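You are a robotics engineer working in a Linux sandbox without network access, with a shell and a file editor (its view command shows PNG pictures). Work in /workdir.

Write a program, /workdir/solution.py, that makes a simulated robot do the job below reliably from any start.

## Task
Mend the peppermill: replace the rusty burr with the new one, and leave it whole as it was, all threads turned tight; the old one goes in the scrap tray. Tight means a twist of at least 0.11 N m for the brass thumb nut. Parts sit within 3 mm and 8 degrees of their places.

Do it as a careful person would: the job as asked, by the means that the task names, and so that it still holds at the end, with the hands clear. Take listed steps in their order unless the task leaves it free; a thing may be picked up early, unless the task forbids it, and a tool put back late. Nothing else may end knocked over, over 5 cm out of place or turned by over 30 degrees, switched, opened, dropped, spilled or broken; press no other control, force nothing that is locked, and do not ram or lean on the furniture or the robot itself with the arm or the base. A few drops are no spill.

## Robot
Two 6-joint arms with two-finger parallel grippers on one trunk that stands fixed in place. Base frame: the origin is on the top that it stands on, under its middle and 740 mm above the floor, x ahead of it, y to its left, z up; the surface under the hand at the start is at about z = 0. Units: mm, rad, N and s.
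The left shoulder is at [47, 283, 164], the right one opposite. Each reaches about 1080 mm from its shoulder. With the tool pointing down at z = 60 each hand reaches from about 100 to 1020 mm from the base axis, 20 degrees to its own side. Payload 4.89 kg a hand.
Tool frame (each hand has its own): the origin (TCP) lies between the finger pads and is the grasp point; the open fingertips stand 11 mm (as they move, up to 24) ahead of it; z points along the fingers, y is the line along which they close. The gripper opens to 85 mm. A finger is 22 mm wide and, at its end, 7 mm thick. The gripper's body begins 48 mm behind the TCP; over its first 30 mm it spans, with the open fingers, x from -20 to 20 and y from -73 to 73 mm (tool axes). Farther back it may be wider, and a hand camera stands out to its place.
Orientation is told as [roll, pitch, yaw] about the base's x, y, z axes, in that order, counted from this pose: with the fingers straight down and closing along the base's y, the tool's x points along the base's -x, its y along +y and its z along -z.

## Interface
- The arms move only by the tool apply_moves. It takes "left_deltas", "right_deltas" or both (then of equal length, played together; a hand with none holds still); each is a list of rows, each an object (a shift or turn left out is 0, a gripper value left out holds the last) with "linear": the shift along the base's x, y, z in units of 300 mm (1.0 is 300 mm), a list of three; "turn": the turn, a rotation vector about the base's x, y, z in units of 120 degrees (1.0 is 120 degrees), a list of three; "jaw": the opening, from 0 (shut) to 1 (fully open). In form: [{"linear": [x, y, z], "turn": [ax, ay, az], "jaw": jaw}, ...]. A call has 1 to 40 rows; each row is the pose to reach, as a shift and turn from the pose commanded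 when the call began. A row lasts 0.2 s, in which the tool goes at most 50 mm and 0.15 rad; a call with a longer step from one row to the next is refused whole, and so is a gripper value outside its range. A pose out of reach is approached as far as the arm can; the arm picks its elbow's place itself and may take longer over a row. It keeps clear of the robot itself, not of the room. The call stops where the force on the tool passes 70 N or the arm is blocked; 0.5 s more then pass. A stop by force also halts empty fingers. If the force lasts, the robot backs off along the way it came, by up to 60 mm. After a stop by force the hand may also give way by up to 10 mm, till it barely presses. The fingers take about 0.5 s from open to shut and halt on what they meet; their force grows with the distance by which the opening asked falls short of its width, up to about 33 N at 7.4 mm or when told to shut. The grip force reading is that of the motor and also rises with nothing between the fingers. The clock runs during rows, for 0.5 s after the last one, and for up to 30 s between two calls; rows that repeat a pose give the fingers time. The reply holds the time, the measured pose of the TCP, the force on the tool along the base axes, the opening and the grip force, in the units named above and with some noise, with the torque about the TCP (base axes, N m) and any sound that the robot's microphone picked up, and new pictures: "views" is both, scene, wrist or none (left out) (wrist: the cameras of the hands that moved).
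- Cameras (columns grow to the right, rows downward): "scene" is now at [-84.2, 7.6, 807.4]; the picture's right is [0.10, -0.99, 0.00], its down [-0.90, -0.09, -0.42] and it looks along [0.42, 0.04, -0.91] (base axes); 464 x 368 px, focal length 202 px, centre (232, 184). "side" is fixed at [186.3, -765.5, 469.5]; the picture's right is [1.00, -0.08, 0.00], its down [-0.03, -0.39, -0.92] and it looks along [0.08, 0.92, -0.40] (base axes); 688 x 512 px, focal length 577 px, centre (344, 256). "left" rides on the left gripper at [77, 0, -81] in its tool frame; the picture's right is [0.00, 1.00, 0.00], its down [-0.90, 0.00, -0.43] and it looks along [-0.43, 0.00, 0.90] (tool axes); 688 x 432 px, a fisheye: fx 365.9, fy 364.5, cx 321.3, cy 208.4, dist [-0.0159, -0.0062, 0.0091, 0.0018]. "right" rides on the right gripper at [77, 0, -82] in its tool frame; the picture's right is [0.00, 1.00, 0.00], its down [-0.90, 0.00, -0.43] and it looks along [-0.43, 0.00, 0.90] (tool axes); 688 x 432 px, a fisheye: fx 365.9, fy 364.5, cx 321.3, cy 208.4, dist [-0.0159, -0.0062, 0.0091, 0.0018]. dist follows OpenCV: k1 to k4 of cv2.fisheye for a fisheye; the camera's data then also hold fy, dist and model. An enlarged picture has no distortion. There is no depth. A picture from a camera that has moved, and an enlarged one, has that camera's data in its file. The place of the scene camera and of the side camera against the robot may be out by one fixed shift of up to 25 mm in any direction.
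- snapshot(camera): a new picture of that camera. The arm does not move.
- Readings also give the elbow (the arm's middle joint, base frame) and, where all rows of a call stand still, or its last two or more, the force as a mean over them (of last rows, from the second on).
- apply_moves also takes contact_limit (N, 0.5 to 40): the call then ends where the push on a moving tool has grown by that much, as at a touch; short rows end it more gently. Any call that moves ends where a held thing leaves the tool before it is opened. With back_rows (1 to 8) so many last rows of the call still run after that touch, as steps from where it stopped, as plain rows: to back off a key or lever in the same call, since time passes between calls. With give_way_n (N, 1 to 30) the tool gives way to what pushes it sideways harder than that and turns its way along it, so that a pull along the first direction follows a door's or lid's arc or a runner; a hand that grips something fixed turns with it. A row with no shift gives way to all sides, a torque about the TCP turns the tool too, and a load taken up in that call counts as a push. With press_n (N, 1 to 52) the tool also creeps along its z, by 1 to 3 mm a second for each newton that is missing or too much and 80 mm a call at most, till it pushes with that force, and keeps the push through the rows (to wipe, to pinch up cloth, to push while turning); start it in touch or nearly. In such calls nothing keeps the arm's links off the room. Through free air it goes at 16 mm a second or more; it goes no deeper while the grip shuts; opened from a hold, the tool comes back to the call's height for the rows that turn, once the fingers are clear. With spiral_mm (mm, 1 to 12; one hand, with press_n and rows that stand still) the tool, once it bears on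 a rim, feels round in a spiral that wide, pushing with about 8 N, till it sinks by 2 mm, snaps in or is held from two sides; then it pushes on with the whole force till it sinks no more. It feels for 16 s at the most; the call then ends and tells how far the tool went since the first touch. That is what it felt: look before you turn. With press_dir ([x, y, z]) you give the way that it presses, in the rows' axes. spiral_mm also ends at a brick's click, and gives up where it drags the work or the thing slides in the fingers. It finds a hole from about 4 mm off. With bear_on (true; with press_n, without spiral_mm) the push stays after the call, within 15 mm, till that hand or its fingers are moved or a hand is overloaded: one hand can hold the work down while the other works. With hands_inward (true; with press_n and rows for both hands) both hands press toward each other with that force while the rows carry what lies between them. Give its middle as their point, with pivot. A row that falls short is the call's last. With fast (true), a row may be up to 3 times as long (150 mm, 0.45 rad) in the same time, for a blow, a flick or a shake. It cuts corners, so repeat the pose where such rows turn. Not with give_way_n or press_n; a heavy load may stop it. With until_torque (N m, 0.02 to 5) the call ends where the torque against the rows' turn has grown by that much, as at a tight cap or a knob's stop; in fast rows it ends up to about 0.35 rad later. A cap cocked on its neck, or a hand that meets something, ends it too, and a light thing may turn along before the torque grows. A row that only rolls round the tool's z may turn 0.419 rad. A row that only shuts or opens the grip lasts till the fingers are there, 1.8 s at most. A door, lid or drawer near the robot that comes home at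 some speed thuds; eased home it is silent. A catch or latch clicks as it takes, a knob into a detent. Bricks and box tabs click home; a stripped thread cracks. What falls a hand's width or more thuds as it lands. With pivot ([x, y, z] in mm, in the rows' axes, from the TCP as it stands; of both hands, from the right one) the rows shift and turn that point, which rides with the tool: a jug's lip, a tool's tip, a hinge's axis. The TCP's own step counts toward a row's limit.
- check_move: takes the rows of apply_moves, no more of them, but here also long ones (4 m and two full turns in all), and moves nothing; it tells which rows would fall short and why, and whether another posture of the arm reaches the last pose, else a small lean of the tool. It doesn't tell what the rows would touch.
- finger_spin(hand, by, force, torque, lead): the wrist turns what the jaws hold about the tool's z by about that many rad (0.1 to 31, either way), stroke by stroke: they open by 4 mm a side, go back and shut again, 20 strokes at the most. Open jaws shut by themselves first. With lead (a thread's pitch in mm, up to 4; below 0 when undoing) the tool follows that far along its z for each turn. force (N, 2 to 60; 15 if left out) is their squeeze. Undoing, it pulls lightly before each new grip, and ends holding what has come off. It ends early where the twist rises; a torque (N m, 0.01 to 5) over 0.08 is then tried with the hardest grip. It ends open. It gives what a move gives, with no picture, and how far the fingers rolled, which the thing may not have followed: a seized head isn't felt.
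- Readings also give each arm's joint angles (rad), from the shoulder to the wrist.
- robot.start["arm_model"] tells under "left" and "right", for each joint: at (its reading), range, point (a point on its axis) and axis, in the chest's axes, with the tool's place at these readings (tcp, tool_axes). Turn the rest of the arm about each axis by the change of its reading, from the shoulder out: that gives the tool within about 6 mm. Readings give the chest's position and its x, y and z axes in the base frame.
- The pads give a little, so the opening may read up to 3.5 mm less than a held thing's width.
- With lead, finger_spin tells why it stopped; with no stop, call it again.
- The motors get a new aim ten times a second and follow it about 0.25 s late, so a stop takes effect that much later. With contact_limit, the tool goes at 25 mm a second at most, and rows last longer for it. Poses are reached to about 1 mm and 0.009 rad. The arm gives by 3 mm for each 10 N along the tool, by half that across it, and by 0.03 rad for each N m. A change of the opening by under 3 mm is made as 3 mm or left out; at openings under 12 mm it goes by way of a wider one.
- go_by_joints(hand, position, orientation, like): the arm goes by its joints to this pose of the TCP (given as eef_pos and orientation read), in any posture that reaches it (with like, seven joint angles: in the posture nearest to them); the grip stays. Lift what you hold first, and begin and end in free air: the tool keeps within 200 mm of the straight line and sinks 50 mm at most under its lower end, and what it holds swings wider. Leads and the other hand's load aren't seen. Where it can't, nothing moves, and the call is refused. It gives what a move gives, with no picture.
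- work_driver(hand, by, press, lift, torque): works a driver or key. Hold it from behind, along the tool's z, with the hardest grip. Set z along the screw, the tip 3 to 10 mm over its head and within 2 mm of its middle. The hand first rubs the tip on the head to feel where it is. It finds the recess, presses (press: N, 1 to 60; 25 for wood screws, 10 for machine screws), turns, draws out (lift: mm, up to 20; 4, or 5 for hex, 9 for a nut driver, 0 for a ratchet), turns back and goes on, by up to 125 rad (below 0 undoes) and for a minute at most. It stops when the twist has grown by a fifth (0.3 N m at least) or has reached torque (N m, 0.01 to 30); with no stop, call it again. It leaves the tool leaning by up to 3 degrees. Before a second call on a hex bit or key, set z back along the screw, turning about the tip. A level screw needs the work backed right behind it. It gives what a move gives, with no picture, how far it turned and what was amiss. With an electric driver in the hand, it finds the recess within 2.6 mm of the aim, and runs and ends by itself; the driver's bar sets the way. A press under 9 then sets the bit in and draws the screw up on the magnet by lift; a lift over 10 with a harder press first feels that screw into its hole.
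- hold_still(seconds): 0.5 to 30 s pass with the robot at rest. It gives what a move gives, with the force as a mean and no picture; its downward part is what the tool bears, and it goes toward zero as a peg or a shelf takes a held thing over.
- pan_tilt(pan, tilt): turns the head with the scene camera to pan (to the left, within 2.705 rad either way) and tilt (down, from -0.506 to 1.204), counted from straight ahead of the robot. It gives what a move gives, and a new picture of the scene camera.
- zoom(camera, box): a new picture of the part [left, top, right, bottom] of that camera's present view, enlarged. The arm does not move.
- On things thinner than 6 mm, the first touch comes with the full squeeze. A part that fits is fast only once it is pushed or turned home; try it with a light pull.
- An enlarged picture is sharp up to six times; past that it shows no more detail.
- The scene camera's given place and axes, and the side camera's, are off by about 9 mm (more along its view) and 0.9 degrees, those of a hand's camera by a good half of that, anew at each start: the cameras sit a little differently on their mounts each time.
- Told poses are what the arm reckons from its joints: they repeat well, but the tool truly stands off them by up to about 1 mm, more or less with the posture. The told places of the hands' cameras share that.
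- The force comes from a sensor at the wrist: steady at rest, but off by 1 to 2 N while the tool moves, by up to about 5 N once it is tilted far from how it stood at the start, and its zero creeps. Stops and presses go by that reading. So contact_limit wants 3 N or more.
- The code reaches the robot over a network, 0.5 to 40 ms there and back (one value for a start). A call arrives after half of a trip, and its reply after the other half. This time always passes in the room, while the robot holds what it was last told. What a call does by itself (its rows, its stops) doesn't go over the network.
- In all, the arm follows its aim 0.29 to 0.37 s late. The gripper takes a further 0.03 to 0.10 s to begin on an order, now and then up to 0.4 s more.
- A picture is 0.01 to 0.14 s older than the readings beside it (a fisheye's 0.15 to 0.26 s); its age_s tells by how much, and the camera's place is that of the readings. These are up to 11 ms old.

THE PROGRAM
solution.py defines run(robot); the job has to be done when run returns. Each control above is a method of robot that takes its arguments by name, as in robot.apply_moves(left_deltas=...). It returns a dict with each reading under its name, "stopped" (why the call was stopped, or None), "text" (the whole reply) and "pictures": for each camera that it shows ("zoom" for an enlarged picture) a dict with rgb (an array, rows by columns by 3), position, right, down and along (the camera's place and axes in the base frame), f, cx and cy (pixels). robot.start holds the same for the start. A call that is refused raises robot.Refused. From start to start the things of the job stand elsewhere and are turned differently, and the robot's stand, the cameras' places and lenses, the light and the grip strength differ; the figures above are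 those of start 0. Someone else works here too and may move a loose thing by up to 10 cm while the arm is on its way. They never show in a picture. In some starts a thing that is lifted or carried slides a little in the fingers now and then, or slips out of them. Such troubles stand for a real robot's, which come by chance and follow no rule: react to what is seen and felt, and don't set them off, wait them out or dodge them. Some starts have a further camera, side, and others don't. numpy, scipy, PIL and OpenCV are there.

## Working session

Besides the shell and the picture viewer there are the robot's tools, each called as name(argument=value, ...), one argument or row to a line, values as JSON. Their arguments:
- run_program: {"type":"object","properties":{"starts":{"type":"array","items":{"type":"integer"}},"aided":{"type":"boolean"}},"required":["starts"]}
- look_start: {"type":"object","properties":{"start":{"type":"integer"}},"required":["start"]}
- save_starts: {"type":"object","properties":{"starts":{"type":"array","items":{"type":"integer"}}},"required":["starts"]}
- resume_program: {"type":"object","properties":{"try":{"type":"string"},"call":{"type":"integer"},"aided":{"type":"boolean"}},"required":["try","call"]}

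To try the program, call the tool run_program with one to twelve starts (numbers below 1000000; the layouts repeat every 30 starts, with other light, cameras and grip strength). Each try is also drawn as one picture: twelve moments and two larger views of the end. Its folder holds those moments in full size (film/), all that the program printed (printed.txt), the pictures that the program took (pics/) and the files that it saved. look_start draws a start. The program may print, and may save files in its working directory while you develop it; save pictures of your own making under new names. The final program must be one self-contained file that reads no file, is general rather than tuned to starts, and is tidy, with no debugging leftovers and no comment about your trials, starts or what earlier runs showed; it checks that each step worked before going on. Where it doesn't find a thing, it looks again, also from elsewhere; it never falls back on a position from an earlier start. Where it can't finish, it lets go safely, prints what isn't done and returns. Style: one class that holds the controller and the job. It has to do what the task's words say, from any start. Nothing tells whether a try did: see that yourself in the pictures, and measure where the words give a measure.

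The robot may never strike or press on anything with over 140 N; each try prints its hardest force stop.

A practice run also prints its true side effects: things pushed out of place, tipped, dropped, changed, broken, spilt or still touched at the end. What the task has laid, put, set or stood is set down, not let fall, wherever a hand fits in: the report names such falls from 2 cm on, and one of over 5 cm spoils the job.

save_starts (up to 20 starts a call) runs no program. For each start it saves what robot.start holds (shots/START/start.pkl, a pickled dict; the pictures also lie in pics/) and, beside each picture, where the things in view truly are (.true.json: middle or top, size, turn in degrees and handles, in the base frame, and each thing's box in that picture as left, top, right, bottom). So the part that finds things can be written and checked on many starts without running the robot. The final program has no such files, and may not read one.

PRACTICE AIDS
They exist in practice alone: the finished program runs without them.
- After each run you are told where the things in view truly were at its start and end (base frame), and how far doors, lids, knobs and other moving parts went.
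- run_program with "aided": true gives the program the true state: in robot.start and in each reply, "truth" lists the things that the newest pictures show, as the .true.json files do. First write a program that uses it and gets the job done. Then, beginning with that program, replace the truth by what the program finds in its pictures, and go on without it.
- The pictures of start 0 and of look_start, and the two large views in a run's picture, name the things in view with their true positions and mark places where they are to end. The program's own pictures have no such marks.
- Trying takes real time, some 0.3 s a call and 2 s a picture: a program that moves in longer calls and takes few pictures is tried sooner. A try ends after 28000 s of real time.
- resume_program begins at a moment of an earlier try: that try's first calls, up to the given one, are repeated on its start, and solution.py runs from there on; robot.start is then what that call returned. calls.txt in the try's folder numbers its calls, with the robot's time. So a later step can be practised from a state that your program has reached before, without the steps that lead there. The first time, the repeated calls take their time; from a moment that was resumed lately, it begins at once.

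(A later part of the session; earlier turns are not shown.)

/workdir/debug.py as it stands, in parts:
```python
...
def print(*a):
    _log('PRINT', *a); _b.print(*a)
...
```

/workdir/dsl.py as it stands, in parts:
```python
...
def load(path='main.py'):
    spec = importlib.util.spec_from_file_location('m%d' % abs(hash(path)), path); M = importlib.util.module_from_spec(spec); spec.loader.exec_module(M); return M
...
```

run_program(
  starts=[174,175,176,177,178,179,180,181,182,183,184,185],
)

```text
start 174: the program ran to its end; ended at 593 s after 398 calls; force stops 0; side effects: none; picture: runs/058_start174/film.png
truly, at the start (base frame, mm): peppermill body middle [217.0, -21.0, 69.0], turned -85.0 degrees; new burr middle [233.0, -274.0, 19.0], turned -84.0 degrees; brass hopper middle [217.0, -21.0, 89.0], turned -85.0 degrees; mill crank middle [219.0, -52.0, 130.0], turned -85.0 degrees; brass thumb nut middle [217.0, -21.0, 137.0], turned -85.0 degrees; rusty burr middle [217.0, -21.0, 79.0], turned -85.0 degrees; mill scrap top [193.0, 261.0, 4.0], turned -107.0 degrees; peppermill leaflet middle [464.0, 2.0, 133.0], turned -94.0 degrees
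truly, at the end (base frame, mm): peppermill body middle [217.0, -21.0, 69.0], turned -86.0 degrees; new burr middle [216.0, -21.0, 79.0], turned -85.0 degrees; brass hopper middle [216.0, -21.0, 89.0], turned -86.0 degrees; mill crank middle [219.0, -51.0, 130.0], turned -86.0 degrees; brass thumb nut middle [217.0, -21.0, 136.0], turned -92.0 degrees; rusty burr middle [205.0, 261.0, 18.0], turned -45.0 degrees; mill scrap top [193.0, 261.0, 4.0], turned -107.0 degrees; peppermill leaflet middle [464.0, 2.0, 133.0], turned -94.0 degrees; blue spares tray middle [233.0, -274.0, 6.0], turned -84.0 degrees; scrap tray middle [193.0, 261.0, 11.0], turned -107.0 degrees
The mill is mended.

start 175: the program ran to its end; ended at 623 s after 404 calls; force stops 0; side effects: none; picture: runs/058_start175/film.png
truly, at the start (base frame, mm): peppermill body middle [324.0, -7.0, 69.0], turned -151.0 degrees; new burr middle [190.0, -291.0, 19.0], turned -79.0 degrees; brass hopper middle [324.0, -7.0, 89.0], turned -151.0 degrees; mill crank middle [297.0, -21.0, 130.0], turned -151.0 degrees; brass thumb nut middle [324.0, -7.0, 137.0], turned -151.0 degrees; rusty burr middle [324.0, -7.0, 79.0], turned -151.0 degrees; mill scrap top [334.0, 287.0, 4.0], turned -77.0 degrees; peppermill leaflet middle [533.0, 44.0, 133.0], turned -89.0 degrees; scrap tray middle [334.0, 287.0, 11.0], turned -77.0 degrees
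truly, at the end (base frame, mm): peppermill body middle [324.0, -7.0, 69.0], turned -151.0 degrees; new burr middle [323.0, -7.0, 79.0], turned -151.0 degrees; brass hopper middle [323.0, -7.0, 89.0], turned -152.0 degrees; mill crank middle [296.0, -20.0, 130.0], turned -154.0 degrees; brass thumb nut middle [324.0, -7.0, 136.0], turned 148.0 degrees; rusty burr middle [334.0, 287.0, 18.0], turned -77.0 degrees; mill scrap top [334.0, 287.0, 4.0], turned -77.0 degrees; peppermill leaflet middle [533.0, 44.0, 133.0], turned -89.0 degrees; scrap tray middle [334.0, 287.0, 11.0], turned -77.0 degrees; blue spares tray middle [190.0, -291.0, 6.0], turned -79.0 degrees
the thumb nut is not where it was; trying again
The mill is mended.

start 176: the program ran to its end; ended at 672 s after 431 calls; force stops 0; side effects: none; picture: runs/058_start176/film.png
truly, at the start (base frame, mm): peppermill body middle [221.0, -10.0, 69.0], turned -69.0 degrees; new burr middle [272.0, -221.0, 19.0], turned -102.0 degrees; brass hopper middle [221.0, -10.0, 89.0], turned -69.0 degrees; mill crank middle [232.0, -39.0, 130.0], turned -69.0 degrees; brass thumb nut middle [221.0, -10.0, 137.0], turned -69.0 degrees; rusty burr middle [221.0, -10.0, 79.0], turned -69.0 degrees; mill scrap top [195.0, 268.0, 4.0], turned -114.0 degrees; peppermill leaflet middle [487.0, -15.0, 133.0], turned -88.0 degrees; blue spares tray middle [272.0, -221.0, 6.0], turned -102.0 degrees
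truly, at the end (base frame, mm): peppermill body middle [221.0, -10.0, 69.0], turned -69.0 degrees; new burr middle [220.0, -10.0, 79.0], turned -69.0 degrees; brass hopper middle [221.0, -11.0, 89.0], turned -69.0 degrees; mill crank middle [230.0, -39.0, 130.0], turned -72.0 degrees; brass thumb nut middle [221.0, -10.0, 136.0], turned -56.0 degrees; rusty burr middle [207.0, 269.0, 18.0], turned -45.0 degrees; mill scrap top [195.0, 268.0, 4.0], turned -114.0 degrees; peppermill leaflet middle [487.0, -15.0, 133.0], turned -88.0 degrees; blue spares tray middle [272.0, -221.0, 6.0], turned -102.0 degrees; scrap tray middle [195.0, 268.0, 11.0], turned -114.0 degrees
the hopper is not where it was; trying again
The mill is mended.

start 177: the program ran to its end; ended at 617 s after 384 calls; force stops 0; side effects: none; picture: runs/058_start177/film.png
truly, at the start (base frame, mm): peppermill body middle [283.0, 65.0, 69.0], turned -73.0 degrees; new burr middle [221.0, -292.0, 19.0], turned -100.0 degrees; brass hopper middle [283.0, 65.0, 89.0], turned -73.0 degrees; mill crank middle [291.0, 36.0, 130.0], turned -73.0 degrees; brass thumb nut middle [283.0, 65.0, 137.0], turned -73.0 degrees; rusty burr middle [283.0, 65.0, 79.0], turned -73.0 degrees; mill scrap top [234.0, 275.0, 4.0], turned -60.0 degrees; peppermill leaflet middle [471.0, 55.0, 133.0], turned -92.0 degrees
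truly, at the end (base frame, mm): peppermill body middle [283.0, 65.0, 69.0], turned -73.0 degrees; new burr middle [282.0, 65.0, 79.0], turned -74.0 degrees; brass hopper middle [282.0, 65.0, 89.0], turned -73.0 degrees; mill crank middle [292.0, 36.0, 130.0], turned -73.0 degrees; brass thumb nut middle [283.0, 65.0, 136.0], turned -77.0 degrees; rusty burr middle [235.0, 275.0, 18.0], turned -77.0 degrees; mill scrap top [234.0, 275.0, 4.0], turned -60.0 degrees; peppermill leaflet middle [471.0, 55.0, 133.0], turned -92.0 degrees; scrap tray middle [234.0, 275.0, 11.0], turned -60.0 degrees
The mill is mended.

start 178: the program ran to its end; ended at 1262 s after 756 calls; force stops 0; side effects: none; picture: runs/058_start178/film.png
truly, at the start (base frame, mm): peppermill body middle [317.0, -179.0, 69.0], turned -93.0 degrees; new burr middle [253.0, -389.0, 19.0], turned -114.0 degrees; brass hopper middle [317.0, -179.0, 89.0], turned -93.0 degrees; mill crank middle [315.0, -210.0, 130.0], turned -93.0 degrees; brass thumb nut middle [317.0, -179.0, 137.0], turned -93.0 degrees; rusty burr middle [317.0, -179.0, 79.0], turned -93.0 degrees; mill scrap top [195.0, 239.0, 4.0], turned -84.0 degrees; peppermill leaflet middle [504.0, -8.0, 133.0], turned -84.0 degrees; blue spares tray middle [253.0, -389.0, 6.0], turned -114.0 degrees
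truly, at the end (base frame, mm): peppermill body middle [316.0, -179.0, 69.0], turned -93.0 degrees; new burr middle [316.0, -178.0, 79.0], turned -93.0 degrees; brass hopper middle [316.0, -178.0, 89.0], turned -93.0 degrees; mill crank middle [315.0, -209.0, 130.0], turned -93.0 degrees; brass thumb nut middle [316.0, -179.0, 136.0], turned -37.0 degrees; rusty burr middle [195.0, 246.0, 18.0], turned 126.0 degrees; mill scrap top [194.0, 247.0, 4.0], turned -79.0 degrees; peppermill leaflet middle [504.0, -8.0, 133.0], turned -84.0 degrees; blue spares tray middle [253.0, -389.0, 6.0], turned -114.0 degrees
the rusty burr slipped out of the fingers; trying again
the rusty burr slipped out of the fingers; trying again
the rusty burr slipped out of the fingers; trying again
the hopper slipped out of the fingers; trying again
the hopper slipped out of the fingers; trying again
the thumb nut slipped out of the fingers; trying again
The mill is mended.

start 179: the program ran to its end; ended at 609 s after 387 calls; force stops 0; side effects: none; picture: runs/058_start179/film.png
truly, at the start (base frame, mm): peppermill body middle [295.0, -28.0, 69.0], turned -82.0 degrees; new burr middle [234.0, -287.0, 19.0], turned -102.0 degrees; brass hopper middle [295.0, -28.0, 89.0], turned -82.0 degrees; mill crank middle [299.0, -58.0, 130.0], turned -82.0 degrees; brass thumb nut middle [295.0, -28.0, 137.0], turned -82.0 degrees; rusty burr middle [295.0, -28.0, 79.0], turned -82.0 degrees; mill scrap top [226.0, 321.0, 4.0], turned -101.0 degrees; peppermill leaflet middle [514.0, -96.0, 133.0], turned -87.0 degrees
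truly, at the end (base frame, mm): peppermill body middle [295.0, -28.0, 69.0], turned -82.0 degrees; new burr middle [295.0, -27.0, 79.0], turned -82.0 degrees; brass hopper middle [295.0, -28.0, 89.0], turned -82.0 degrees; mill crank middle [299.0, -58.0, 130.0], turned -82.0 degrees; brass thumb nut middle [295.0, -28.0, 136.0], turned -78.0 degrees; rusty burr middle [226.0, 322.0, 18.0], turned -77.0 degrees; mill scrap top [226.0, 321.0, 4.0], turned -101.0 degrees; peppermill leaflet middle [514.0, -96.0, 133.0], turned -87.0 degrees; blue spares tray middle [234.0, -287.0, 6.0], turned -102.0 degrees; scrap tray middle [226.0, 321.0, 11.0], turned -101.0 degrees
truly, parts that move: cream tart box right lid wing turns from 90 (shut) to 0 (open) degrees: 0 at the start, 0 to 0 on the way, 0 at the end
The mill is mended.

start 180: the program ran to its end; ended at 603 s after 387 calls; force stops 0; side effects: none; picture: runs/058_start180/film.png
truly, at the start (base frame, mm): peppermill body middle [276.0, 11.0, 69.0], turned -76.0 degrees; new burr middle [212.0, -262.0, 19.0], turned -77.0 degrees; brass hopper middle [276.0, 11.0, 89.0], turned -76.0 degrees; mill crank middle [283.0, -19.0, 130.0], turned -76.0 degrees; brass thumb nut middle [276.0, 11.0, 137.0], turned -76.0 degrees; rusty burr middle [276.0, 11.0, 79.0], turned -76.0 degrees; mill scrap top [253.0, 302.0, 4.0], turned -75.0 degrees; peppermill leaflet middle [461.0, 65.0, 133.0], turned -88.0 degrees; scrap tray middle [253.0, 302.0, 11.0], turned -75.0 degrees
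truly, at the end (base frame, mm): peppermill body middle [276.0, 11.0, 69.0], turned -76.0 degrees; new burr middle [276.0, 11.0, 79.0], turned -75.0 degrees; brass hopper middle [276.0, 12.0, 89.0], turned -76.0 degrees; mill crank middle [284.0, -18.0, 130.0], turned -76.0 degrees; brass thumb nut middle [276.0, 11.0, 136.0], turned -68.0 degrees; rusty burr middle [253.0, 302.0, 18.0], turned -77.0 degrees; mill scrap top [253.0, 302.0, 4.0], turned -75.0 degrees; peppermill leaflet middle [461.0, 65.0, 133.0], turned -88.0 degrees; blue spares tray middle [212.0, -262.0, 6.0], turned -77.0 degrees; scrap tray middle [253.0, 302.0, 11.0], turned -75.0 degrees
The mill is mended.

start 181: the program ran to its end; ended at 598 s after 369 calls; force stops 0; side effects: none; picture: runs/058_start181/film.png
truly, at the start (base frame, mm): peppermill body middle [424.0, 99.0, 69.0], turned -37.0 degrees; new burr middle [320.0, -334.0, 19.0], turned -105.0 degrees; brass hopper middle [424.0, 99.0, 89.0], turned -37.0 degrees; mill crank middle [448.0, 81.0, 130.0], turned -37.0 degrees; brass thumb nut middle [424.0, 99.0, 137.0], turned -37.0 degrees; rusty burr middle [424.0, 99.0, 79.0], turned -37.0 degrees; mill scrap top [483.0, 291.0, 4.0], turned -70.0 degrees; peppermill leaflet middle [619.0, -12.0, 133.0], turned -89.0 degrees; scrap tray middle [483.0, 291.0, 11.0], turned -70.0 degrees
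truly, at the end (base frame, mm): peppermill body middle [423.0, 99.0, 69.0], turned -37.0 degrees; new burr middle [424.0, 99.0, 79.0], turned -36.0 degrees; brass hopper middle [423.0, 100.0, 89.0], turned -37.0 degrees; mill crank middle [448.0, 81.0, 130.0], turned -37.0 degrees; brass thumb nut middle [423.0, 99.0, 136.0], turned 17.0 degrees; rusty burr middle [483.0, 291.0, 18.0], turned -77.0 degrees; mill scrap top [483.0, 291.0, 4.0], turned -70.0 degrees; peppermill leaflet middle [619.0, -12.0, 133.0], turned -89.0 degrees; scrap tray middle [483.0, 291.0, 11.0], turned -70.0 degrees
The mill is mended.

start 182: the program ran to its end; ended at 606 s after 394 calls; force stops 0; side effects: none; picture: runs/058_start182/film.png
truly, at the start (base frame, mm): peppermill body middle [302.0, -63.0, 69.0], turned -66.0 degrees; new burr middle [186.0, -277.0, 19.0], turned -96.0 degrees; brass hopper middle [302.0, -63.0, 89.0], turned -66.0 degrees; mill crank middle [314.0, -91.0, 130.0], turned -66.0 degrees; brass thumb nut middle [302.0, -63.0, 137.0], turned -66.0 degrees; rusty burr middle [302.0, -63.0, 79.0], turned -66.0 degrees; mill scrap top [284.0, 282.0, 4.0], turned -98.0 degrees; peppermill leaflet middle [480.0, 50.0, 133.0], turned -90.0 degrees
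truly, at the end (base frame, mm): peppermill body middle [302.0, -62.0, 69.0], turned -66.0 degrees; new burr middle [302.0, -62.0, 79.0], turned -66.0 degrees; brass hopper middle [302.0, -61.0, 89.0], turned -66.0 degrees; mill crank middle [314.0, -89.0, 130.0], turned -67.0 degrees; brass thumb nut middle [302.0, -62.0, 136.0], turned -39.0 degrees; rusty burr middle [284.0, 281.0, 18.0], turned -77.0 degrees; mill scrap top [284.0, 282.0, 4.0], turned -98.0 degrees; peppermill leaflet middle [480.0, 50.0, 133.0], turned -90.0 degrees; blue spares tray middle [186.0, -277.0, 6.0], turned -96.0 degrees; scrap tray middle [284.0, 282.0, 11.0], turned -98.0 degrees
The mill is mended.

start 183: the program ran to its end; ended at 722 s after 439 calls; force stops 0; side effects: none; picture: runs/058_start183/film.png
truly, at the start (base frame, mm): peppermill body middle [233.0, -52.0, 69.0], turned -124.0 degrees; new burr middle [142.0, -248.0, 19.0], turned -80.0 degrees; brass hopper middle [233.0, -52.0, 89.0], turned -124.0 degrees; mill crank middle [217.0, -77.0, 130.0], turned -124.0 degrees; brass thumb nut middle [233.0, -52.0, 137.0], turned -124.0 degrees; rusty burr middle [233.0, -52.0, 79.0], turned -124.0 degrees; mill scrap top [218.0, 284.0, 4.0], turned -119.0 degrees; peppermill leaflet middle [454.0, 140.0, 133.0], turned -84.0 degrees
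truly, at the end (base frame, mm): peppermill body middle [233.0, -52.0, 69.0], turned -124.0 degrees; new burr middle [234.0, -52.0, 79.0], turned -124.0 degrees; brass hopper middle [233.0, -52.0, 89.0], turned -124.0 degrees; mill crank middle [215.0, -76.0, 130.0], turned -128.0 degrees; brass thumb nut middle [233.0, -52.0, 136.0], turned -164.0 degrees; rusty burr middle [217.0, 284.0, 18.0], turned -78.0 degrees; mill scrap top [218.0, 284.0, 4.0], turned -119.0 degrees; peppermill leaflet middle [454.0, 140.0, 133.0], turned -84.0 degrees; blue spares tray middle [142.0, -248.0, 6.0], turned -80.0 degrees; scrap tray middle [218.0, 284.0, 11.0], turned -119.0 degrees
the crank slipped out of the fingers; trying again
The mill is mended.

start 184: the program ran to its end; ended at 650 s after 411 calls; force stops 0; side effects: none; picture: runs/058_start184/film.png
truly, at the start (base frame, mm): peppermill body middle [362.0, -202.0, 69.0], turned -114.0 degrees; new burr middle [302.0, -407.0, 19.0], turned -102.0 degrees; brass hopper middle [362.0, -202.0, 89.0], turned -114.0 degrees; mill crank middle [349.0, -230.0, 130.0], turned -114.0 degrees; brass thumb nut middle [362.0, -202.0, 137.0], turned -114.0 degrees; rusty burr middle [362.0, -202.0, 79.0], turned -114.0 degrees; mill scrap top [364.0, 186.0, 4.0], turned -62.0 degrees; peppermill leaflet middle [567.0, -105.0, 133.0], turned -90.0 degrees; blue spares tray middle [302.0, -407.0, 6.0], turned -102.0 degrees; scrap tray middle [364.0, 186.0, 11.0], turned -62.0 degrees
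truly, at the end (base frame, mm): peppermill body middle [361.0, -202.0, 69.0], turned -114.0 degrees; new burr middle [361.0, -202.0, 79.0], turned -115.0 degrees; brass hopper middle [361.0, -201.0, 89.0], turned -115.0 degrees; mill crank middle [349.0, -230.0, 130.0], turned -114.0 degrees; brass thumb nut middle [361.0, -202.0, 136.0], turned -111.0 degrees; rusty burr middle [364.0, 187.0, 18.0], turned -77.0 degrees; mill scrap top [364.0, 186.0, 4.0], turned -62.0 degrees; peppermill leaflet middle [567.0, -105.0, 133.0], turned -90.0 degrees; blue spares tray middle [302.0, -407.0, 6.0], turned -102.0 degrees
the new burr slipped out of the fingers; trying again
The mill is mended.

start 185: the program ran to its end; ended at 579 s after 350 calls; force stops 0; side effects: none; picture: runs/058_start185/film.png
truly, at the start (base frame, mm): peppermill body middle [211.0, 100.0, 69.0], turned -94.0 degrees; new burr middle [230.0, -177.0, 19.0], turned -114.0 degrees; brass hopper middle [211.0, 100.0, 89.0], turned -94.0 degrees; mill crank middle [209.0, 69.0, 130.0], turned -94.0 degrees; brass thumb nut middle [211.0, 100.0, 137.0], turned -94.0 degrees; rusty burr middle [211.0, 100.0, 79.0], turned -94.0 degrees; mill scrap top [222.0, 345.0, 4.0], turned -113.0 degrees; peppermill leaflet middle [445.0, 56.0, 133.0], turned -86.0 degrees
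truly, at the end (base frame, mm): peppermill body middle [211.0, 100.0, 69.0], turned -94.0 degrees; new burr middle [343.0, -316.0, 19.0], turned -132.0 degrees; brass hopper middle [211.0, 100.0, 89.0], turned -94.0 degrees; mill crank middle [209.0, 68.0, 128.0], turned -94.0 degrees; brass thumb nut middle [398.0, -298.0, 12.0], turned 131.0 degrees; mill scrap top [222.0, 345.0, 4.0], turned -113.0 degrees; blue spares tray middle [330.0, -319.0, 6.0], turned -139.0 degrees; peppermill leaflet middle [445.0, 56.0, 133.0], turned -86.0 degrees
the thumb nut slipped out of the fingers; trying again
the thumb nut slipped out of the fingers; trying again
the hand was stopped on its way down; trying again
the hand was stopped on its way down; trying again
the hand was stopped on its way down; trying again
the hand was stopped on its way down; trying again
the hand was stopped on its way down; trying again
the hand was stopped on its way down; trying again
the hand was stopped on its way down; trying again
the hand was stopped on its way down; trying again
the hand was stopped on its way down; trying again
the hand was stopped on its way down; trying again
the hand was stopped on its way down; trying again
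the hand was stopped on its way down; trying again
the hand was stopped on its way down; trying again
Stopped: the thumb nut could not be brought to its place. Not done: take off the thumb nut, take off the crank, take off the hopper, scrap the rusty burr, fit the new burr, fit the hopper, fit the crank, fit the thumb nut, tighten the thumb nut.
```

run_program(
  starts=[186,187,188,189,190,191],
)

```text
start 186: the program ran to its end; ended at 633 s after 406 calls; force stops 0; side effects: none; picture: runs/059_start186/film.png
truly, at the start (base frame, mm): peppermill body middle [264.0, -86.0, 69.0], turned -91.0 degrees; new burr middle [199.0, -269.0, 19.0], turned -101.0 degrees; brass hopper middle [264.0, -86.0, 89.0], turned -91.0 degrees; mill crank middle [264.0, -116.0, 130.0], turned -91.0 degrees; brass thumb nut middle [264.0, -86.0, 137.0], turned -91.0 degrees; rusty burr middle [264.0, -86.0, 79.0], turned -91.0 degrees; mill scrap top [278.0, 380.0, 4.0], turned -53.0 degrees; peppermill leaflet middle [504.0, 171.0, 133.0], turned -91.0 degrees; blue spares tray middle [199.0, -269.0, 6.0], turned -101.0 degrees
truly, at the end (base frame, mm): peppermill body middle [265.0, -86.0, 69.0], turned -91.0 degrees; new burr middle [265.0, -85.0, 79.0], turned -91.0 degrees; brass hopper middle [265.0, -85.0, 89.0], turned -91.0 degrees; mill crank middle [264.0, -116.0, 130.0], turned -91.0 degrees; brass thumb nut middle [265.0, -86.0, 136.0], turned -88.0 degrees; rusty burr middle [279.0, 380.0, 18.0], turned -77.0 degrees; mill scrap top [278.0, 380.0, 4.0], turned -53.0 degrees; blue spares tray middle [199.0, -269.0, 6.0], turned -101.0 degrees; peppermill leaflet middle [504.0, 171.0, 133.0], turned -91.0 degrees
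The mill is mended.

start 187: the program ran to its end; ended at 602 s after 384 calls; force stops 0; side effects: none; picture: runs/059_start187/film.png
truly, at the start (base frame, mm): peppermill body middle [296.0, -23.0, 69.0], turned -52.0 degrees; new burr middle [246.0, -329.0, 19.0], turned -65.0 degrees; brass hopper middle [296.0, -23.0, 89.0], turned -52.0 degrees; mill crank middle [315.0, -47.0, 130.0], turned -52.0 degrees; brass thumb nut middle [296.0, -23.0, 137.0], turned -52.0 degrees; rusty burr middle [296.0, -23.0, 79.0], turned -52.0 degrees; mill scrap top [262.0, 328.0, 4.0], turned -123.0 degrees; peppermill leaflet middle [493.0, -78.0, 133.0], turned -90.0 degrees; scrap tray middle [262.0, 328.0, 11.0], turned -123.0 degrees
truly, at the end (base frame, mm): peppermill body middle [295.0, -23.0, 69.0], turned -51.0 degrees; new burr middle [295.0, -23.0, 79.0], turned -52.0 degrees; brass hopper middle [295.0, -24.0, 89.0], turned -51.0 degrees; mill crank middle [314.0, -47.0, 130.0], turned -52.0 degrees; brass thumb nut middle [295.0, -23.0, 136.0], turned -13.0 degrees; rusty burr middle [263.0, 328.0, 18.0], turned -77.0 degrees; mill scrap top [262.0, 328.0, 4.0], turned -123.0 degrees; peppermill leaflet middle [493.0, -78.0, 133.0], turned -90.0 degrees; blue spares tray middle [246.0, -329.0, 6.0], turned -65.0 degrees; scrap tray middle [262.0, 328.0, 11.0], turned -123.0 degrees
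The mill is mended.

start 188: the program ran to its end; ended at 621 s after 396 calls; force stops 0; side effects: none; picture: runs/059_start188/film.png
truly, at the start (base frame, mm): peppermill body middle [296.0, 33.0, 69.0], turned -118.0 degrees; new burr middle [275.0, -259.0, 19.0], turned -120.0 degrees; brass hopper middle [296.0, 33.0, 89.0], turned -118.0 degrees; mill crank middle [281.0, 6.0, 130.0], turned -118.0 degrees; brass thumb nut middle [296.0, 33.0, 137.0], turned -118.0 degrees; rusty burr middle [296.0, 33.0, 79.0], turned -118.0 degrees; mill scrap top [204.0, 304.0, 4.0], turned -126.0 degrees; peppermill leaflet middle [521.0, 33.0, 133.0], turned -88.0 degrees; blue spares tray middle [275.0, -259.0, 6.0], turned -120.0 degrees
truly, at the end (base frame, mm): peppermill body middle [295.0, 33.0, 69.0], turned -118.0 degrees; new burr middle [295.0, 33.0, 79.0], turned -118.0 degrees; brass hopper middle [296.0, 33.0, 89.0], turned -117.0 degrees; mill crank middle [282.0, 6.0, 130.0], turned -118.0 degrees; brass thumb nut middle [295.0, 33.0, 136.0], turned -155.0 degrees; rusty burr middle [203.0, 304.0, 18.0], turned -8.0 degrees; mill scrap top [204.0, 304.0, 4.0], turned -126.0 degrees; peppermill leaflet middle [521.0, 33.0, 133.0], turned -88.0 degrees; scrap tray middle [204.0, 304.0, 11.0], turned -126.0 degrees; blue spares tray middle [275.0, -259.0, 6.0], turned -120.0 degrees
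The mill is mended.

start 189: the program ran to its end; ended at 622 s after 397 calls; force stops 0; side effects: none; picture: runs/059_start189/film.png
truly, at the start (base frame, mm): peppermill body middle [241.0, 90.0, 69.0], turned -102.0 degrees; new burr middle [184.0, -276.0, 19.0], turned -76.0 degrees; brass hopper middle [241.0, 90.0, 89.0], turned -102.0 degrees; mill crank middle [235.0, 60.0, 130.0], turned -102.0 degrees; brass thumb nut middle [241.0, 90.0, 137.0], turned -102.0 degrees; rusty burr middle [241.0, 90.0, 79.0], turned -102.0 degrees; mill scrap top [247.0, 336.0, 4.0], turned -116.0 degrees; peppermill leaflet middle [470.0, 83.0, 133.0], turned -84.0 degrees; scrap tray middle [247.0, 336.0, 11.0], turned -116.0 degrees
truly, at the end (base frame, mm): peppermill body middle [238.0, 90.0, 69.0], turned -103.0 degrees; new burr middle [238.0, 89.0, 79.0], turned -103.0 degrees; brass hopper middle [239.0, 89.0, 89.0], turned -103.0 degrees; mill crank middle [232.0, 60.0, 130.0], turned -103.0 degrees; brass thumb nut middle [238.0, 90.0, 136.0], turned -131.0 degrees; rusty burr middle [247.0, 337.0, 18.0], turned -77.0 degrees; mill scrap top [247.0, 336.0, 4.0], turned -116.0 degrees; peppermill leaflet middle [470.0, 83.0, 133.0], turned -84.0 degrees; scrap tray middle [247.0, 336.0, 11.0], turned -116.0 degrees
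The mill is mended.

start 190: the program ran to its end; ended at 686 s after 448 calls; force stops 0; side effects: none; picture: runs/059_start190/film.png
truly, at the start (base frame, mm): peppermill body middle [268.0, -164.0, 69.0], turned -27.0 degrees; new burr middle [234.0, -333.0, 19.0], turned -103.0 degrees; brass hopper middle [268.0, -164.0, 89.0], turned -27.0 degrees; mill crank middle [295.0, -178.0, 130.0], turned -27.0 degrees; brass thumb nut middle [268.0, -164.0, 137.0], turned -27.0 degrees; rusty burr middle [268.0, -164.0, 79.0], turned -27.0 degrees; mill scrap top [166.0, 167.0, 4.0], turned -72.0 degrees; peppermill leaflet middle [477.0, -104.0, 133.0], turned -89.0 degrees; blue spares tray middle [234.0, -333.0, 6.0], turned -103.0 degrees
truly, at the end (base frame, mm): peppermill body middle [268.0, -164.0, 69.0], turned -27.0 degrees; new burr middle [268.0, -165.0, 79.0], turned -27.0 degrees; brass hopper middle [268.0, -164.0, 89.0], turned -27.0 degrees; mill crank middle [295.0, -178.0, 130.0], turned -28.0 degrees; brass thumb nut middle [268.0, -164.0, 136.0], turned 54.0 degrees; rusty burr middle [166.0, 167.0, 18.0], turned -77.0 degrees; mill scrap top [166.0, 167.0, 4.0], turned -72.0 degrees; peppermill leaflet middle [477.0, -104.0, 133.0], turned -89.0 degrees; blue spares tray middle [234.0, -333.0, 6.0], turned -103.0 degrees; scrap tray middle [166.0, 167.0, 11.0], turned -72.0 degrees
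The mill is mended.

start 191: the program ran to its end; ended at 689 s after 425 calls; force stops 0; side effects: none; picture: runs/059_start191/film.png
truly, at the start (base frame, mm): peppermill body middle [464.0, -109.0, 69.0], turned -94.0 degrees; new burr middle [376.0, -336.0, 19.0], turned -64.0 degrees; brass hopper middle [464.0, -109.0, 89.0], turned -94.0 degrees; mill crank middle [462.0, -139.0, 130.0], turned -94.0 degrees; brass thumb nut middle [464.0, -109.0, 137.0], turned -94.0 degrees; rusty burr middle [464.0, -109.0, 79.0], turned -94.0 degrees; mill scrap top [423.0, 323.0, 4.0], turned -51.0 degrees; peppermill leaflet middle [630.0, 0.0, 133.0], turned -90.0 degrees; scrap tray middle [423.0, 323.0, 11.0], turned -51.0 degrees
truly, at the end (base frame, mm): peppermill body middle [464.0, -109.0, 69.0], turned -95.0 degrees; new burr middle [463.0, -109.0, 79.0], turned -95.0 degrees; brass hopper middle [463.0, -109.0, 89.0], turned -95.0 degrees; mill crank middle [461.0, -139.0, 130.0], turned -96.0 degrees; brass thumb nut middle [464.0, -109.0, 136.0], turned -79.0 degrees; rusty burr middle [423.0, 324.0, 18.0], turned -77.0 degrees; mill scrap top [423.0, 323.0, 4.0], turned -51.0 degrees; peppermill leaflet middle [630.0, 0.0, 133.0], turned -90.0 degrees; blue spares tray middle [376.0, -336.0, 6.0], turned -64.0 degrees
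The mill is mended.
```

View /workdir/runs/058_start185/film.png

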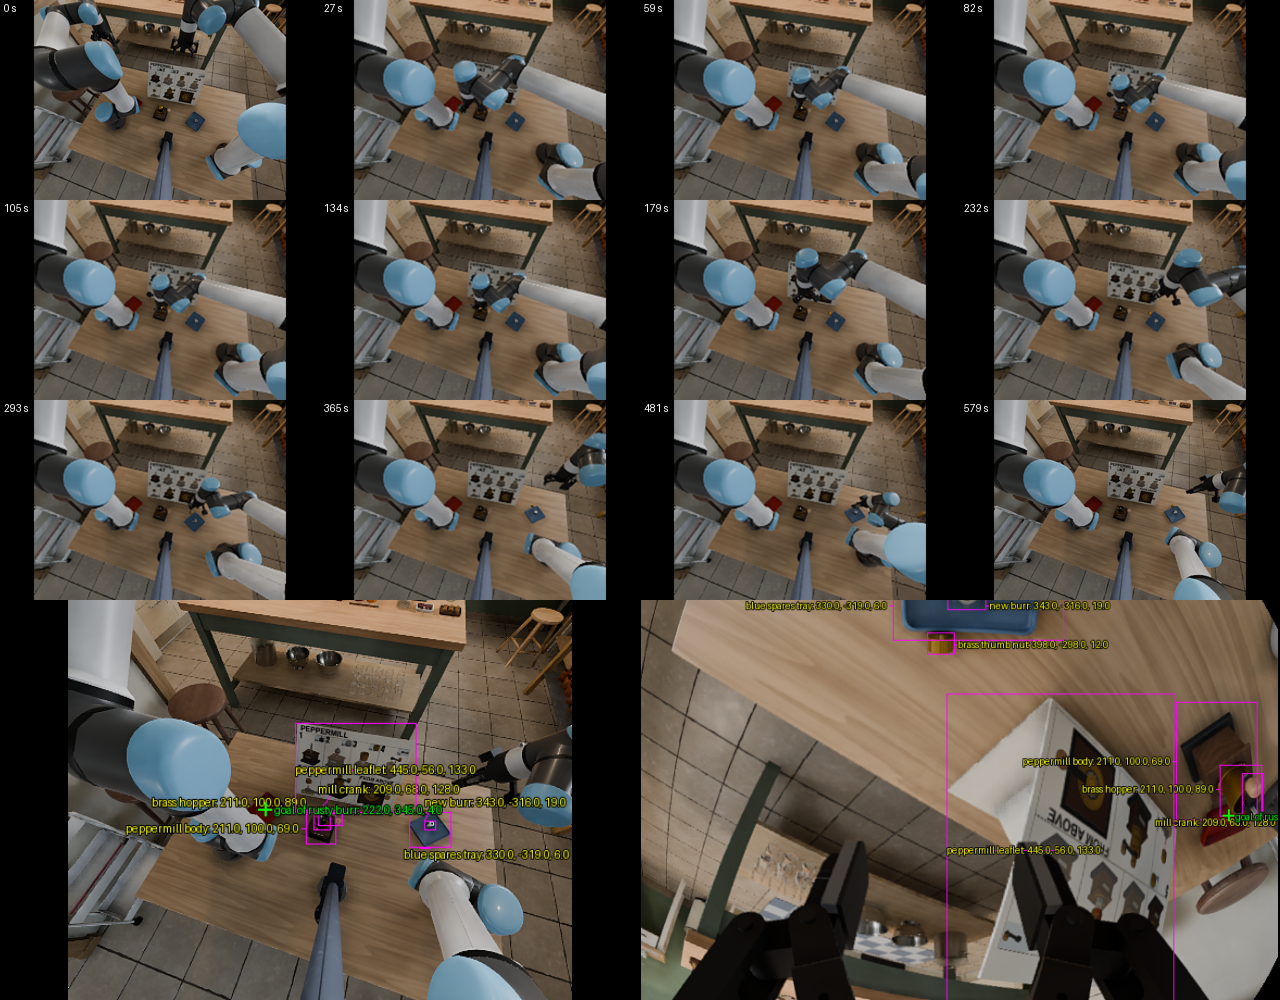

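```bash
cd /workdir && ls runs/058_start185/pics | grep png | tr '\n' ' '; cat mont.py; cat pic.py | head -30; cat runs/058_start185/pics/$(ls runs/058_start185/pics | grep json | sed -n 20p)
```

```text
000_left.png 000_right.png 000_scene.png 000_side.png 006_right.png 010_right.png 013_right.png 017_zoom.png 021_zoom.png 024_zoom.png 028_zoom.png 032_zoom.png 037_zoom.png 043_zoom.png 112_zoom.png 114_zoom.png 117_zoom.png 120_zoom.png 123_right.png 125_zoom.png 128_zoom.png 130_zoom.png 136_zoom.png 140_zoom.png 145_zoom.png 150_right.png 153_right.png 156_right.png 160_right.png 162_zoom.png 167_zoom.png 175_zoom.png 180_zoom.png 188_right.png 190_zoom.png 195_zoom.png 203_zoom.png 213_zoom.png 222_zoom.png 232_right.png 234_zoom.png 236_zoom.png 242_zoom.png 251_zoom.png 262_zoom.png 274_zoom.png 286_zoom.png 297_zoom.png 309_zoom.png 320_zoom.png 332_zoom.png 344_zoom.png 355_zoom.png 367_zoom.png 378_zoom.png 390_zoom.png import sys, cv2, numpy as np, glob
# usage: mont.py out cols height files...   (each picture is centre-cropped to a square if SQ is set)
import os
out, cols, h = sys.argv[1], int(sys.argv[2]), int(sys.argv[3])
fs = sys.argv[4:]
ims = [cv2.imread(f) for f in fs]
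if os.environ.get('SQ'):
    ims = [i[:, (i.shape[1]-i.shape[0])//2:(i.shape[1]+i.shape[0])//2] if i.shape[1] > i.shape[0] else i for i in ims]
ims = [cv2.resize(i, (int(i.shape[1]*h/i.shape[0]), h), interpolation=cv2.INTER_AREA if i.shape[0]>h else cv2.INTER_CUBIC) for i in ims]
for i, f in zip(ims, fs): cv2.putText(i, f.split('/')[-1][:-4], (4, 14), 0, 0.45, (0,255,255), 1)
w = max(i.shape[1] for i in ims)
ims = [np.pad(i, ((0,0),(0,w-i.shape[1]),(0,0))) for i in ims]
while len(ims) % cols: ims.append(np.zeros_like(ims[0]))
cv2.imwrite(out, np.vstack([np.hstack(ims[k:k+cols]) for k in range(0, len(ims), cols)]))
import sys, replay
recs=replay.records(sys.argv[1])
print(' '.join(list(recs[int(i)][2]['pictures'].values())[0]['file'] for i in sys.argv[2:]))
{"position": [175.5, 13.8, 370.8], "right": [-0.8521, 0.5234, 0.0013], "down": [0.4727, 0.7685, 0.4313], "along": [0.2247, 0.3681, -0.9023], "f": 1951.8, "cx": -3.7, "cy": 618.1, "age_s": 0.211}
```

```bash
cd /workdir && P=runs/058_start185/pics && SQ=1 python3 mont.py /tmp/m.png 5 250 $P/{112_zoom,114_zoom,123_right,160_right,162_zoom,167_zoom,175_zoom,180_zoom,188_right,190_zoom,195_zoom,203_zoom,213_zoom,222_zoom,232_right,234_zoom,236_zoom,242_zoom,251_zoom,262_zoom}.png; for f in 160_right 167_zoom 175_zoom 180_zoom 188_right 190_zoom 195_zoom 203_zoom 213_zoom 222_zoom 232_right 242_zoom 251_zoom; do echo $f $(python3 -c "
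import json;j=json.load(open('$P/$f.json'));print(j['position'],j['along'])"); done; sed -n 150,225p runs/058_start185/calls.txt | awk '{printf "%s:%s:%s ", $1,$2,substr($4,1,5)}'
```

```text
160_right [207.7, -163.5, 371.2] [0.3522, 0.2411, -0.9044]
167_zoom [214.0, -169.7, 200.6] [0.3638, 0.2307, -0.9024]
175_zoom [170.2, -79.4, 96.4] [0.7415, -0.3297, -0.5843]
180_zoom [170.0, -80.4, 67.9] [0.7443, -0.3233, -0.5844]
188_right [222.7, -172.2, 368.3] [0.3626, 0.2226, -0.905]
190_zoom [222.7, -172.2, 368.3] [0.3626, 0.2226, -0.905]
195_zoom [225.5, -172.4, 198.8] [0.3625, 0.2225, -0.905]
203_zoom [353.4, -176.4, 141.0] [-0.3592, 0.2291, -0.9047]
213_zoom [352.8, -176.1, 110.1] [-0.3592, 0.2296, -0.9046]
222_zoom [447.6, -361.1, 156.3] [-0.2719, 0.322, -0.9068]
232_right [331.7, -297.4, 371.4] [0.4296, -0.0095, -0.903]
242_zoom [319.4, -295.2, 200.7] [0.4296, -0.0093, -0.903]
251_zoom [311.4, -367.4, 113.3] [0.5454, 0.4575, -0.7023]
150:267.9:apply 151:269.8:apply 152:271.4:apply 153:274.9:apply 154:276.0:hold_ 155:276.0:snaps 156:277.9:hold_ 157:277.9:zoom 158:280.9:check 159:282.4:apply 160:286.3:apply 161:287.4:hold_ 162:287.4:zoom 163:293.1:apply 164:294.4:apply 165:295.8:check 166:300.1:apply 167:306.2:apply 168:307.3:hold_ 169:307.3:zoom 170:308.5:apply 171:310.4:apply 172:311.5:apply 173:312.6:apply 174:313.7:apply 175:314.8:apply 176:315.8:apply 177:316.9:hold_ 178:316.9:zoom 179:318.0:apply 180:323.7:apply 181:326.0:apply 182:326.1:check 183:329.0:apply 184:334.5:apply 185:335.6:hold_ 186:335.6:zoom 187:340.9:apply 188:342.2:apply 189:343.3:apply 190:344.6:apply 191:345.6:apply 192:347.3:apply 193:352.0:apply 194:353.1:hold_ 195:353.1:snaps 196:354.9:hold_ 197:354.9:zoom 198:360.1:hold_ 199:360.1:zoom 200:364.6:check 201:366.1:apply 202:370.0:apply 203:371.1:hold_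 204:371.1:zoom 205:376.1:apply 206:377.4:apply 207:377.4:check 208:377.5:check 209:380.4:apply 210:386.4:apply 211:387.6:hold_ 212:387.6:zoom 213:388.9:apply 214:390.9:apply 215:392.0:apply 216:392.9:apply 217:394.3:apply 218:394.4:check 219:394.4:check 220:395.7:apply 221:401.8:apply 222:402.9:hold_ 223:402.9:zoom 224:404.2:apply 225:406.2:apply 
```

View /tmp/m.png

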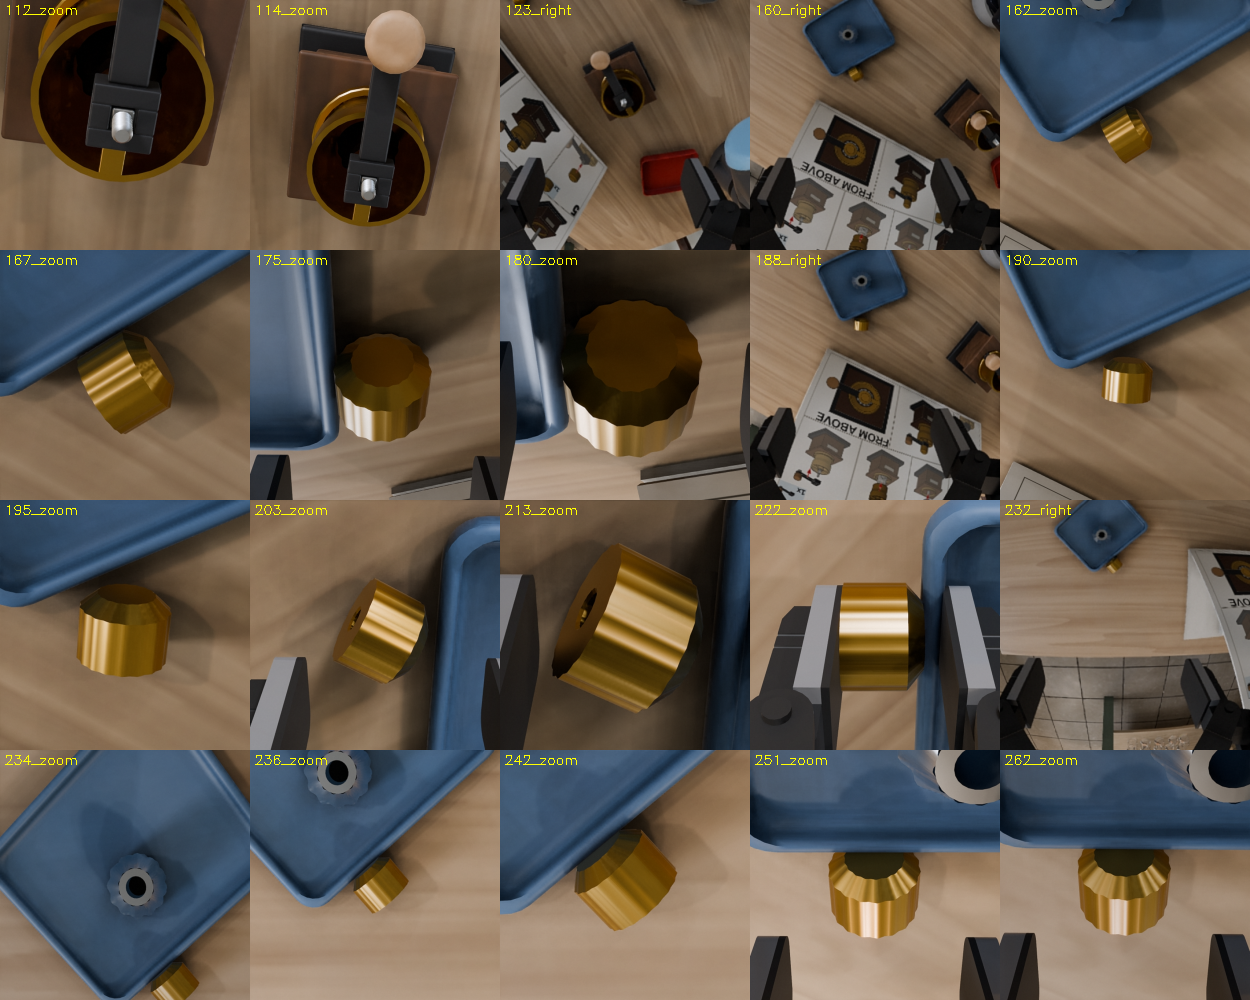

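```bash
cd /workdir && cat replay.py; cat debug.py | head -70; grep -n -i "mount" runs/055_start135/log.txt | head -3; ls runs | awk -F_ '{print $1}' | uniq -c | tail -22 | tr '\n' ' '; df -h /workdir | tail -1
```

```text
import pickle, glob, cv2, numpy as np, sys
class Diverged(BaseException): pass
class Refused(Exception): pass
def records(run):
    d = run if run.startswith('runs') else 'runs/' + run
    import lzma
    out = pickle.loads(lzma.decompress(open(d + '/rec.pkl', 'rb').read()))
    fs = sorted([f for f in glob.glob(d + '/pics/*.png') if ('_right' in f or '_zoom' in f) and '/000_' not in f], key=lambda f: int(f.split('/')[-1].split('_')[0]))
    for name, kw, r in out:
        for k, p in r['pictures'].items():
            if name == 'start': p['rgb'] = cv2.imread(d + '/pics/000_right.png')[:, :, ::-1].copy()
            elif fs: p['file'] = fs.pop(0)
    return out
def loaded(p):
    return dict(p, rgb=cv2.imread(p['file'])[:, :, ::-1].copy()) if 'file' in p else p
class Replay:
    replay = True; Refused = Refused
    def __init__(self, run, stop=None):
        self.recs = records(run); self.start = self.recs[0][2]; self.i = 0; self.stop = stop
    def __getattr__(self, name):
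        def call(**kw):
            self.i += 1
            if self.i >= len(self.recs) or self.recs[self.i][0] != name or (self.stop and self.i > self.stop): raise Diverged(self.i, name)
            r = dict(self.recs[self.i][2]); r['pictures'] = {k: loaded(p) for k, p in r['pictures'].items()}
            return r
        return call
def job_at(run, stop, S=None):
    """Replays a run with its own solution.py up to a call; returns the job and the module."""
    import importlib.util
    if S is None:
        spec = importlib.util.spec_from_file_location('sol', 'runs/%s/solution.py' % run); S = importlib.util.module_from_spec(spec); spec.loader.exec_module(S)
    box = []
    try: S.run(Replay(run, stop), log='/tmp/replay.txt', hook=box.append)
    except Diverged as e: print('replay ended', e)
    return box[0], S
if __name__ == '__main__':
    recs = records(sys.argv[1])
    for i in map(int, sys.argv[2:]):
        n, kw, r = recs[i]
        print(i, n, {k: (len(v) if isinstance(v, list) else v) for k, v in kw.items()}, [p.get('file') for p in r['pictures'].values()], r['text'][:900] if n == 'check_move' else '')


# ---- development harness (not part of the final program) ----
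import pickle as _pickle, time as _time, traceback as _tb, builtins as _b
_LOG = None
_NAMES = {MILL: 'peppermill body', NUT: 'brass thumb nut', CRANK: 'mill crank', HOPPER: 'brass hopper', OLD_BURR: 'rusty burr',
          NEW_BURR: 'new burr', SCRAP: 'scrap tray', SPARES: 'blue spares tray', LEAFLET: 'peppermill leaflet'}
_depth = [0]
def _log(*a):
    _LOG.write('  ' * _depth[0] + ' '.join(str(x) for x in a) + '\n'); _LOG.flush()
def print(*a):
    _log('PRINT', *a); _b.print(*a)
def _p(T):
    e = np.degrees(Rotation.from_matrix(T[:3, :3]).as_euler('ZYX'))
    return '(%.1f %.1f %.1f | %.1f %.1f %.1f)' % (*T[:3, 3], *e)
def _f(x):
    if isinstance(x, np.ndarray) and x.shape == (4, 4): return _p(x)
    if isinstance(x, np.ndarray): return str(np.round(x, 2).tolist()) if x.size < 16 else 'arr%s' % (x.shape,)
    if isinstance(x, dict): return 'pic#%s' % x.get('call') if 'image' in x else '{%d}' % len(x)
    if isinstance(x, (list, tuple)): return '[' + ', '.join(_f(y) for y in x[:4]) + (', ..' if len(x) > 4 else '') + ']'
    if isinstance(x, (float, np.floating)): return '%.3f' % x
    if callable(x): return x.__name__
    return str(x)
class _Rec:
    def __init__(self, robot):
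        self._r = robot; self.start = robot.start; self.Refused = robot.Refused; self.n = 0; self.truth = {}
        self._out = [] if type(robot).__name__ != 'Replay' else None
        self._keep('start', {}, robot.start)
    def _keep(self, name, kw, r):
        for t in r.get('truth') or []: self.truth[t['name']] = dict(t, call=self.n)
        if self._out is not None:
            r2 = {k: v for k, v in r.items() if not k.startswith(('chest', 'head')) and (name == 'start' or not k.startswith('left'))}
            r2['pictures'] = {k: {a: b for a, b in p.items() if a != 'rgb'} for k, p in (r.get('pictures') or {}).items() if k in ('right', 'zoom')}
            if name != 'check_move': r2['text'] = 'head pan' + r['text'].split('head pan')[-1][:400]
            self._out.append((name, {k: v for k, v in kw.items() if 'deltas' not in k}, r2))
    def __getattr__(self, name):
        def call(**kw):
            r = getattr(self._r, name)(**kw); self.n += 1; self._keep(name, kw, r)
            if name in ('apply_moves', 'hold_still'):
                extra = [e for e in r['text'].split('head pan')[-1].split('\n')[1:] if 'changed by as much' not in e and 'stops so far' not in e and e.strip()]
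                opts = {k: v for k, v in kw.items() if 'deltas' not in k}
                if extra or (opts and name != 'hold_still') or any('jaw' in row for row in kw.get('right_deltas', [])):
                    _log('.%d t%.0f' % (self.n, r['clock']), opts or '', r['right_eef_pos'], r['right_orientation'], 'F', r['right_wrist_force'], 'Mz', r['right_moment'][2], 'gap', r['right_finger_gap'], '!!' if extra else '', ' '.join(extra)[:230])
            if name == 'check_move' and 'every row' not in r['text']: _log('.%d check' % self.n, len(kw['right_deltas']), r['text'][:260].replace('\n', ' '))
            return r
        return call
def _truth(self, name):
    t = self.robot.truth.get(_NAMES.get(name))
    if not t or name not in self.things: return ''
    c = np.array(t.get('centre', t.get('top')), float)
    pose = self.hand @ self.grip if self.held == name else self.things[name]
    mine = place(pose, np.array([[-30. if name == CRANK else 0, 0, 0]]))[0]
    return 'TRUTH#%d %s %s yaw %s tilt %s z %s | est %s err %s' % (t['call'], name, c[:2].tolist(), t.get('yaw'), t.get('tilt'), t.get('foot_top_z'), _p(pose), np.round(mine[:2] - c[:2], 1).tolist())
def _wrapm(m):
    f = getattr(MillMender, m)
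    quiet = m in ('match', 'is_part', 'choose', 'adjust', 'sweep')
    def g(self, *a, **k):
        if not quiet:
            _log('>%s #%d' % (m, self.robot.n), *[_f(x) for x in a], *['%s=%s' % (x, _f(y)) for x, y in k.items()]); _depth[0] += 1
        t0 = _time.process_time()
        try:
            r = f(self, *a, **k)
        except Exception as e:
            if not quiet: _depth[0] -= 1
            _log('<%s RAISED %r' % (m, e)); raise
        if not quiet: _depth[0] -= 1
        name = a[0] if a and isinstance(a[0], str) else MILL if m in ('see_mill', 'calibrate', 'find_mill') else self.held if m == 'measure_grip' else NUT if m == 'measure_nut' else LEAFLET if m == 'find_leaflet' else None
        if m == 'match': _log('match', _f(a[0]), a[1], _f(r))
        elif m == 'adjust':
            if len(a[0]) > 1: _log('adjust', np.round(r[0], 3).tolist(), _f(r[1]))
43:  <calibrate True cpu 2.5 mount (-0.6 -0.1 -5.6 | -0.1 -0.1 -0.6) TRUTH#30 mill body [227.0, 40.0] yaw -107.0 tilt 0 z [0.0, 137.0] | est (226.8 39.7 0.0 | 72.7 0.0 0.0) err [-0.2, -0.3]
3012:    .804 t1540 {'until_torque': 0.08} [223.6, 38.7, 153.6] [0.002, -0.003, 0.204] F [-1.0, -0.4, 0.5] Mz -0.11 gap 24.8 !! stopped in row 12 (right hand): the torque grew by the amount asked; the commanded pose is now the measured one
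      1 038       1 039       1 040       1 041       1 042      12 043      12 044      12 045       1 046       1 047       1 048      12 049      12 050       1 051       1 052       1 053       1 054       8 055       1 056      12 057      12 058       6 059 /dev/vda        252G  6.3G   75G   8% /
```

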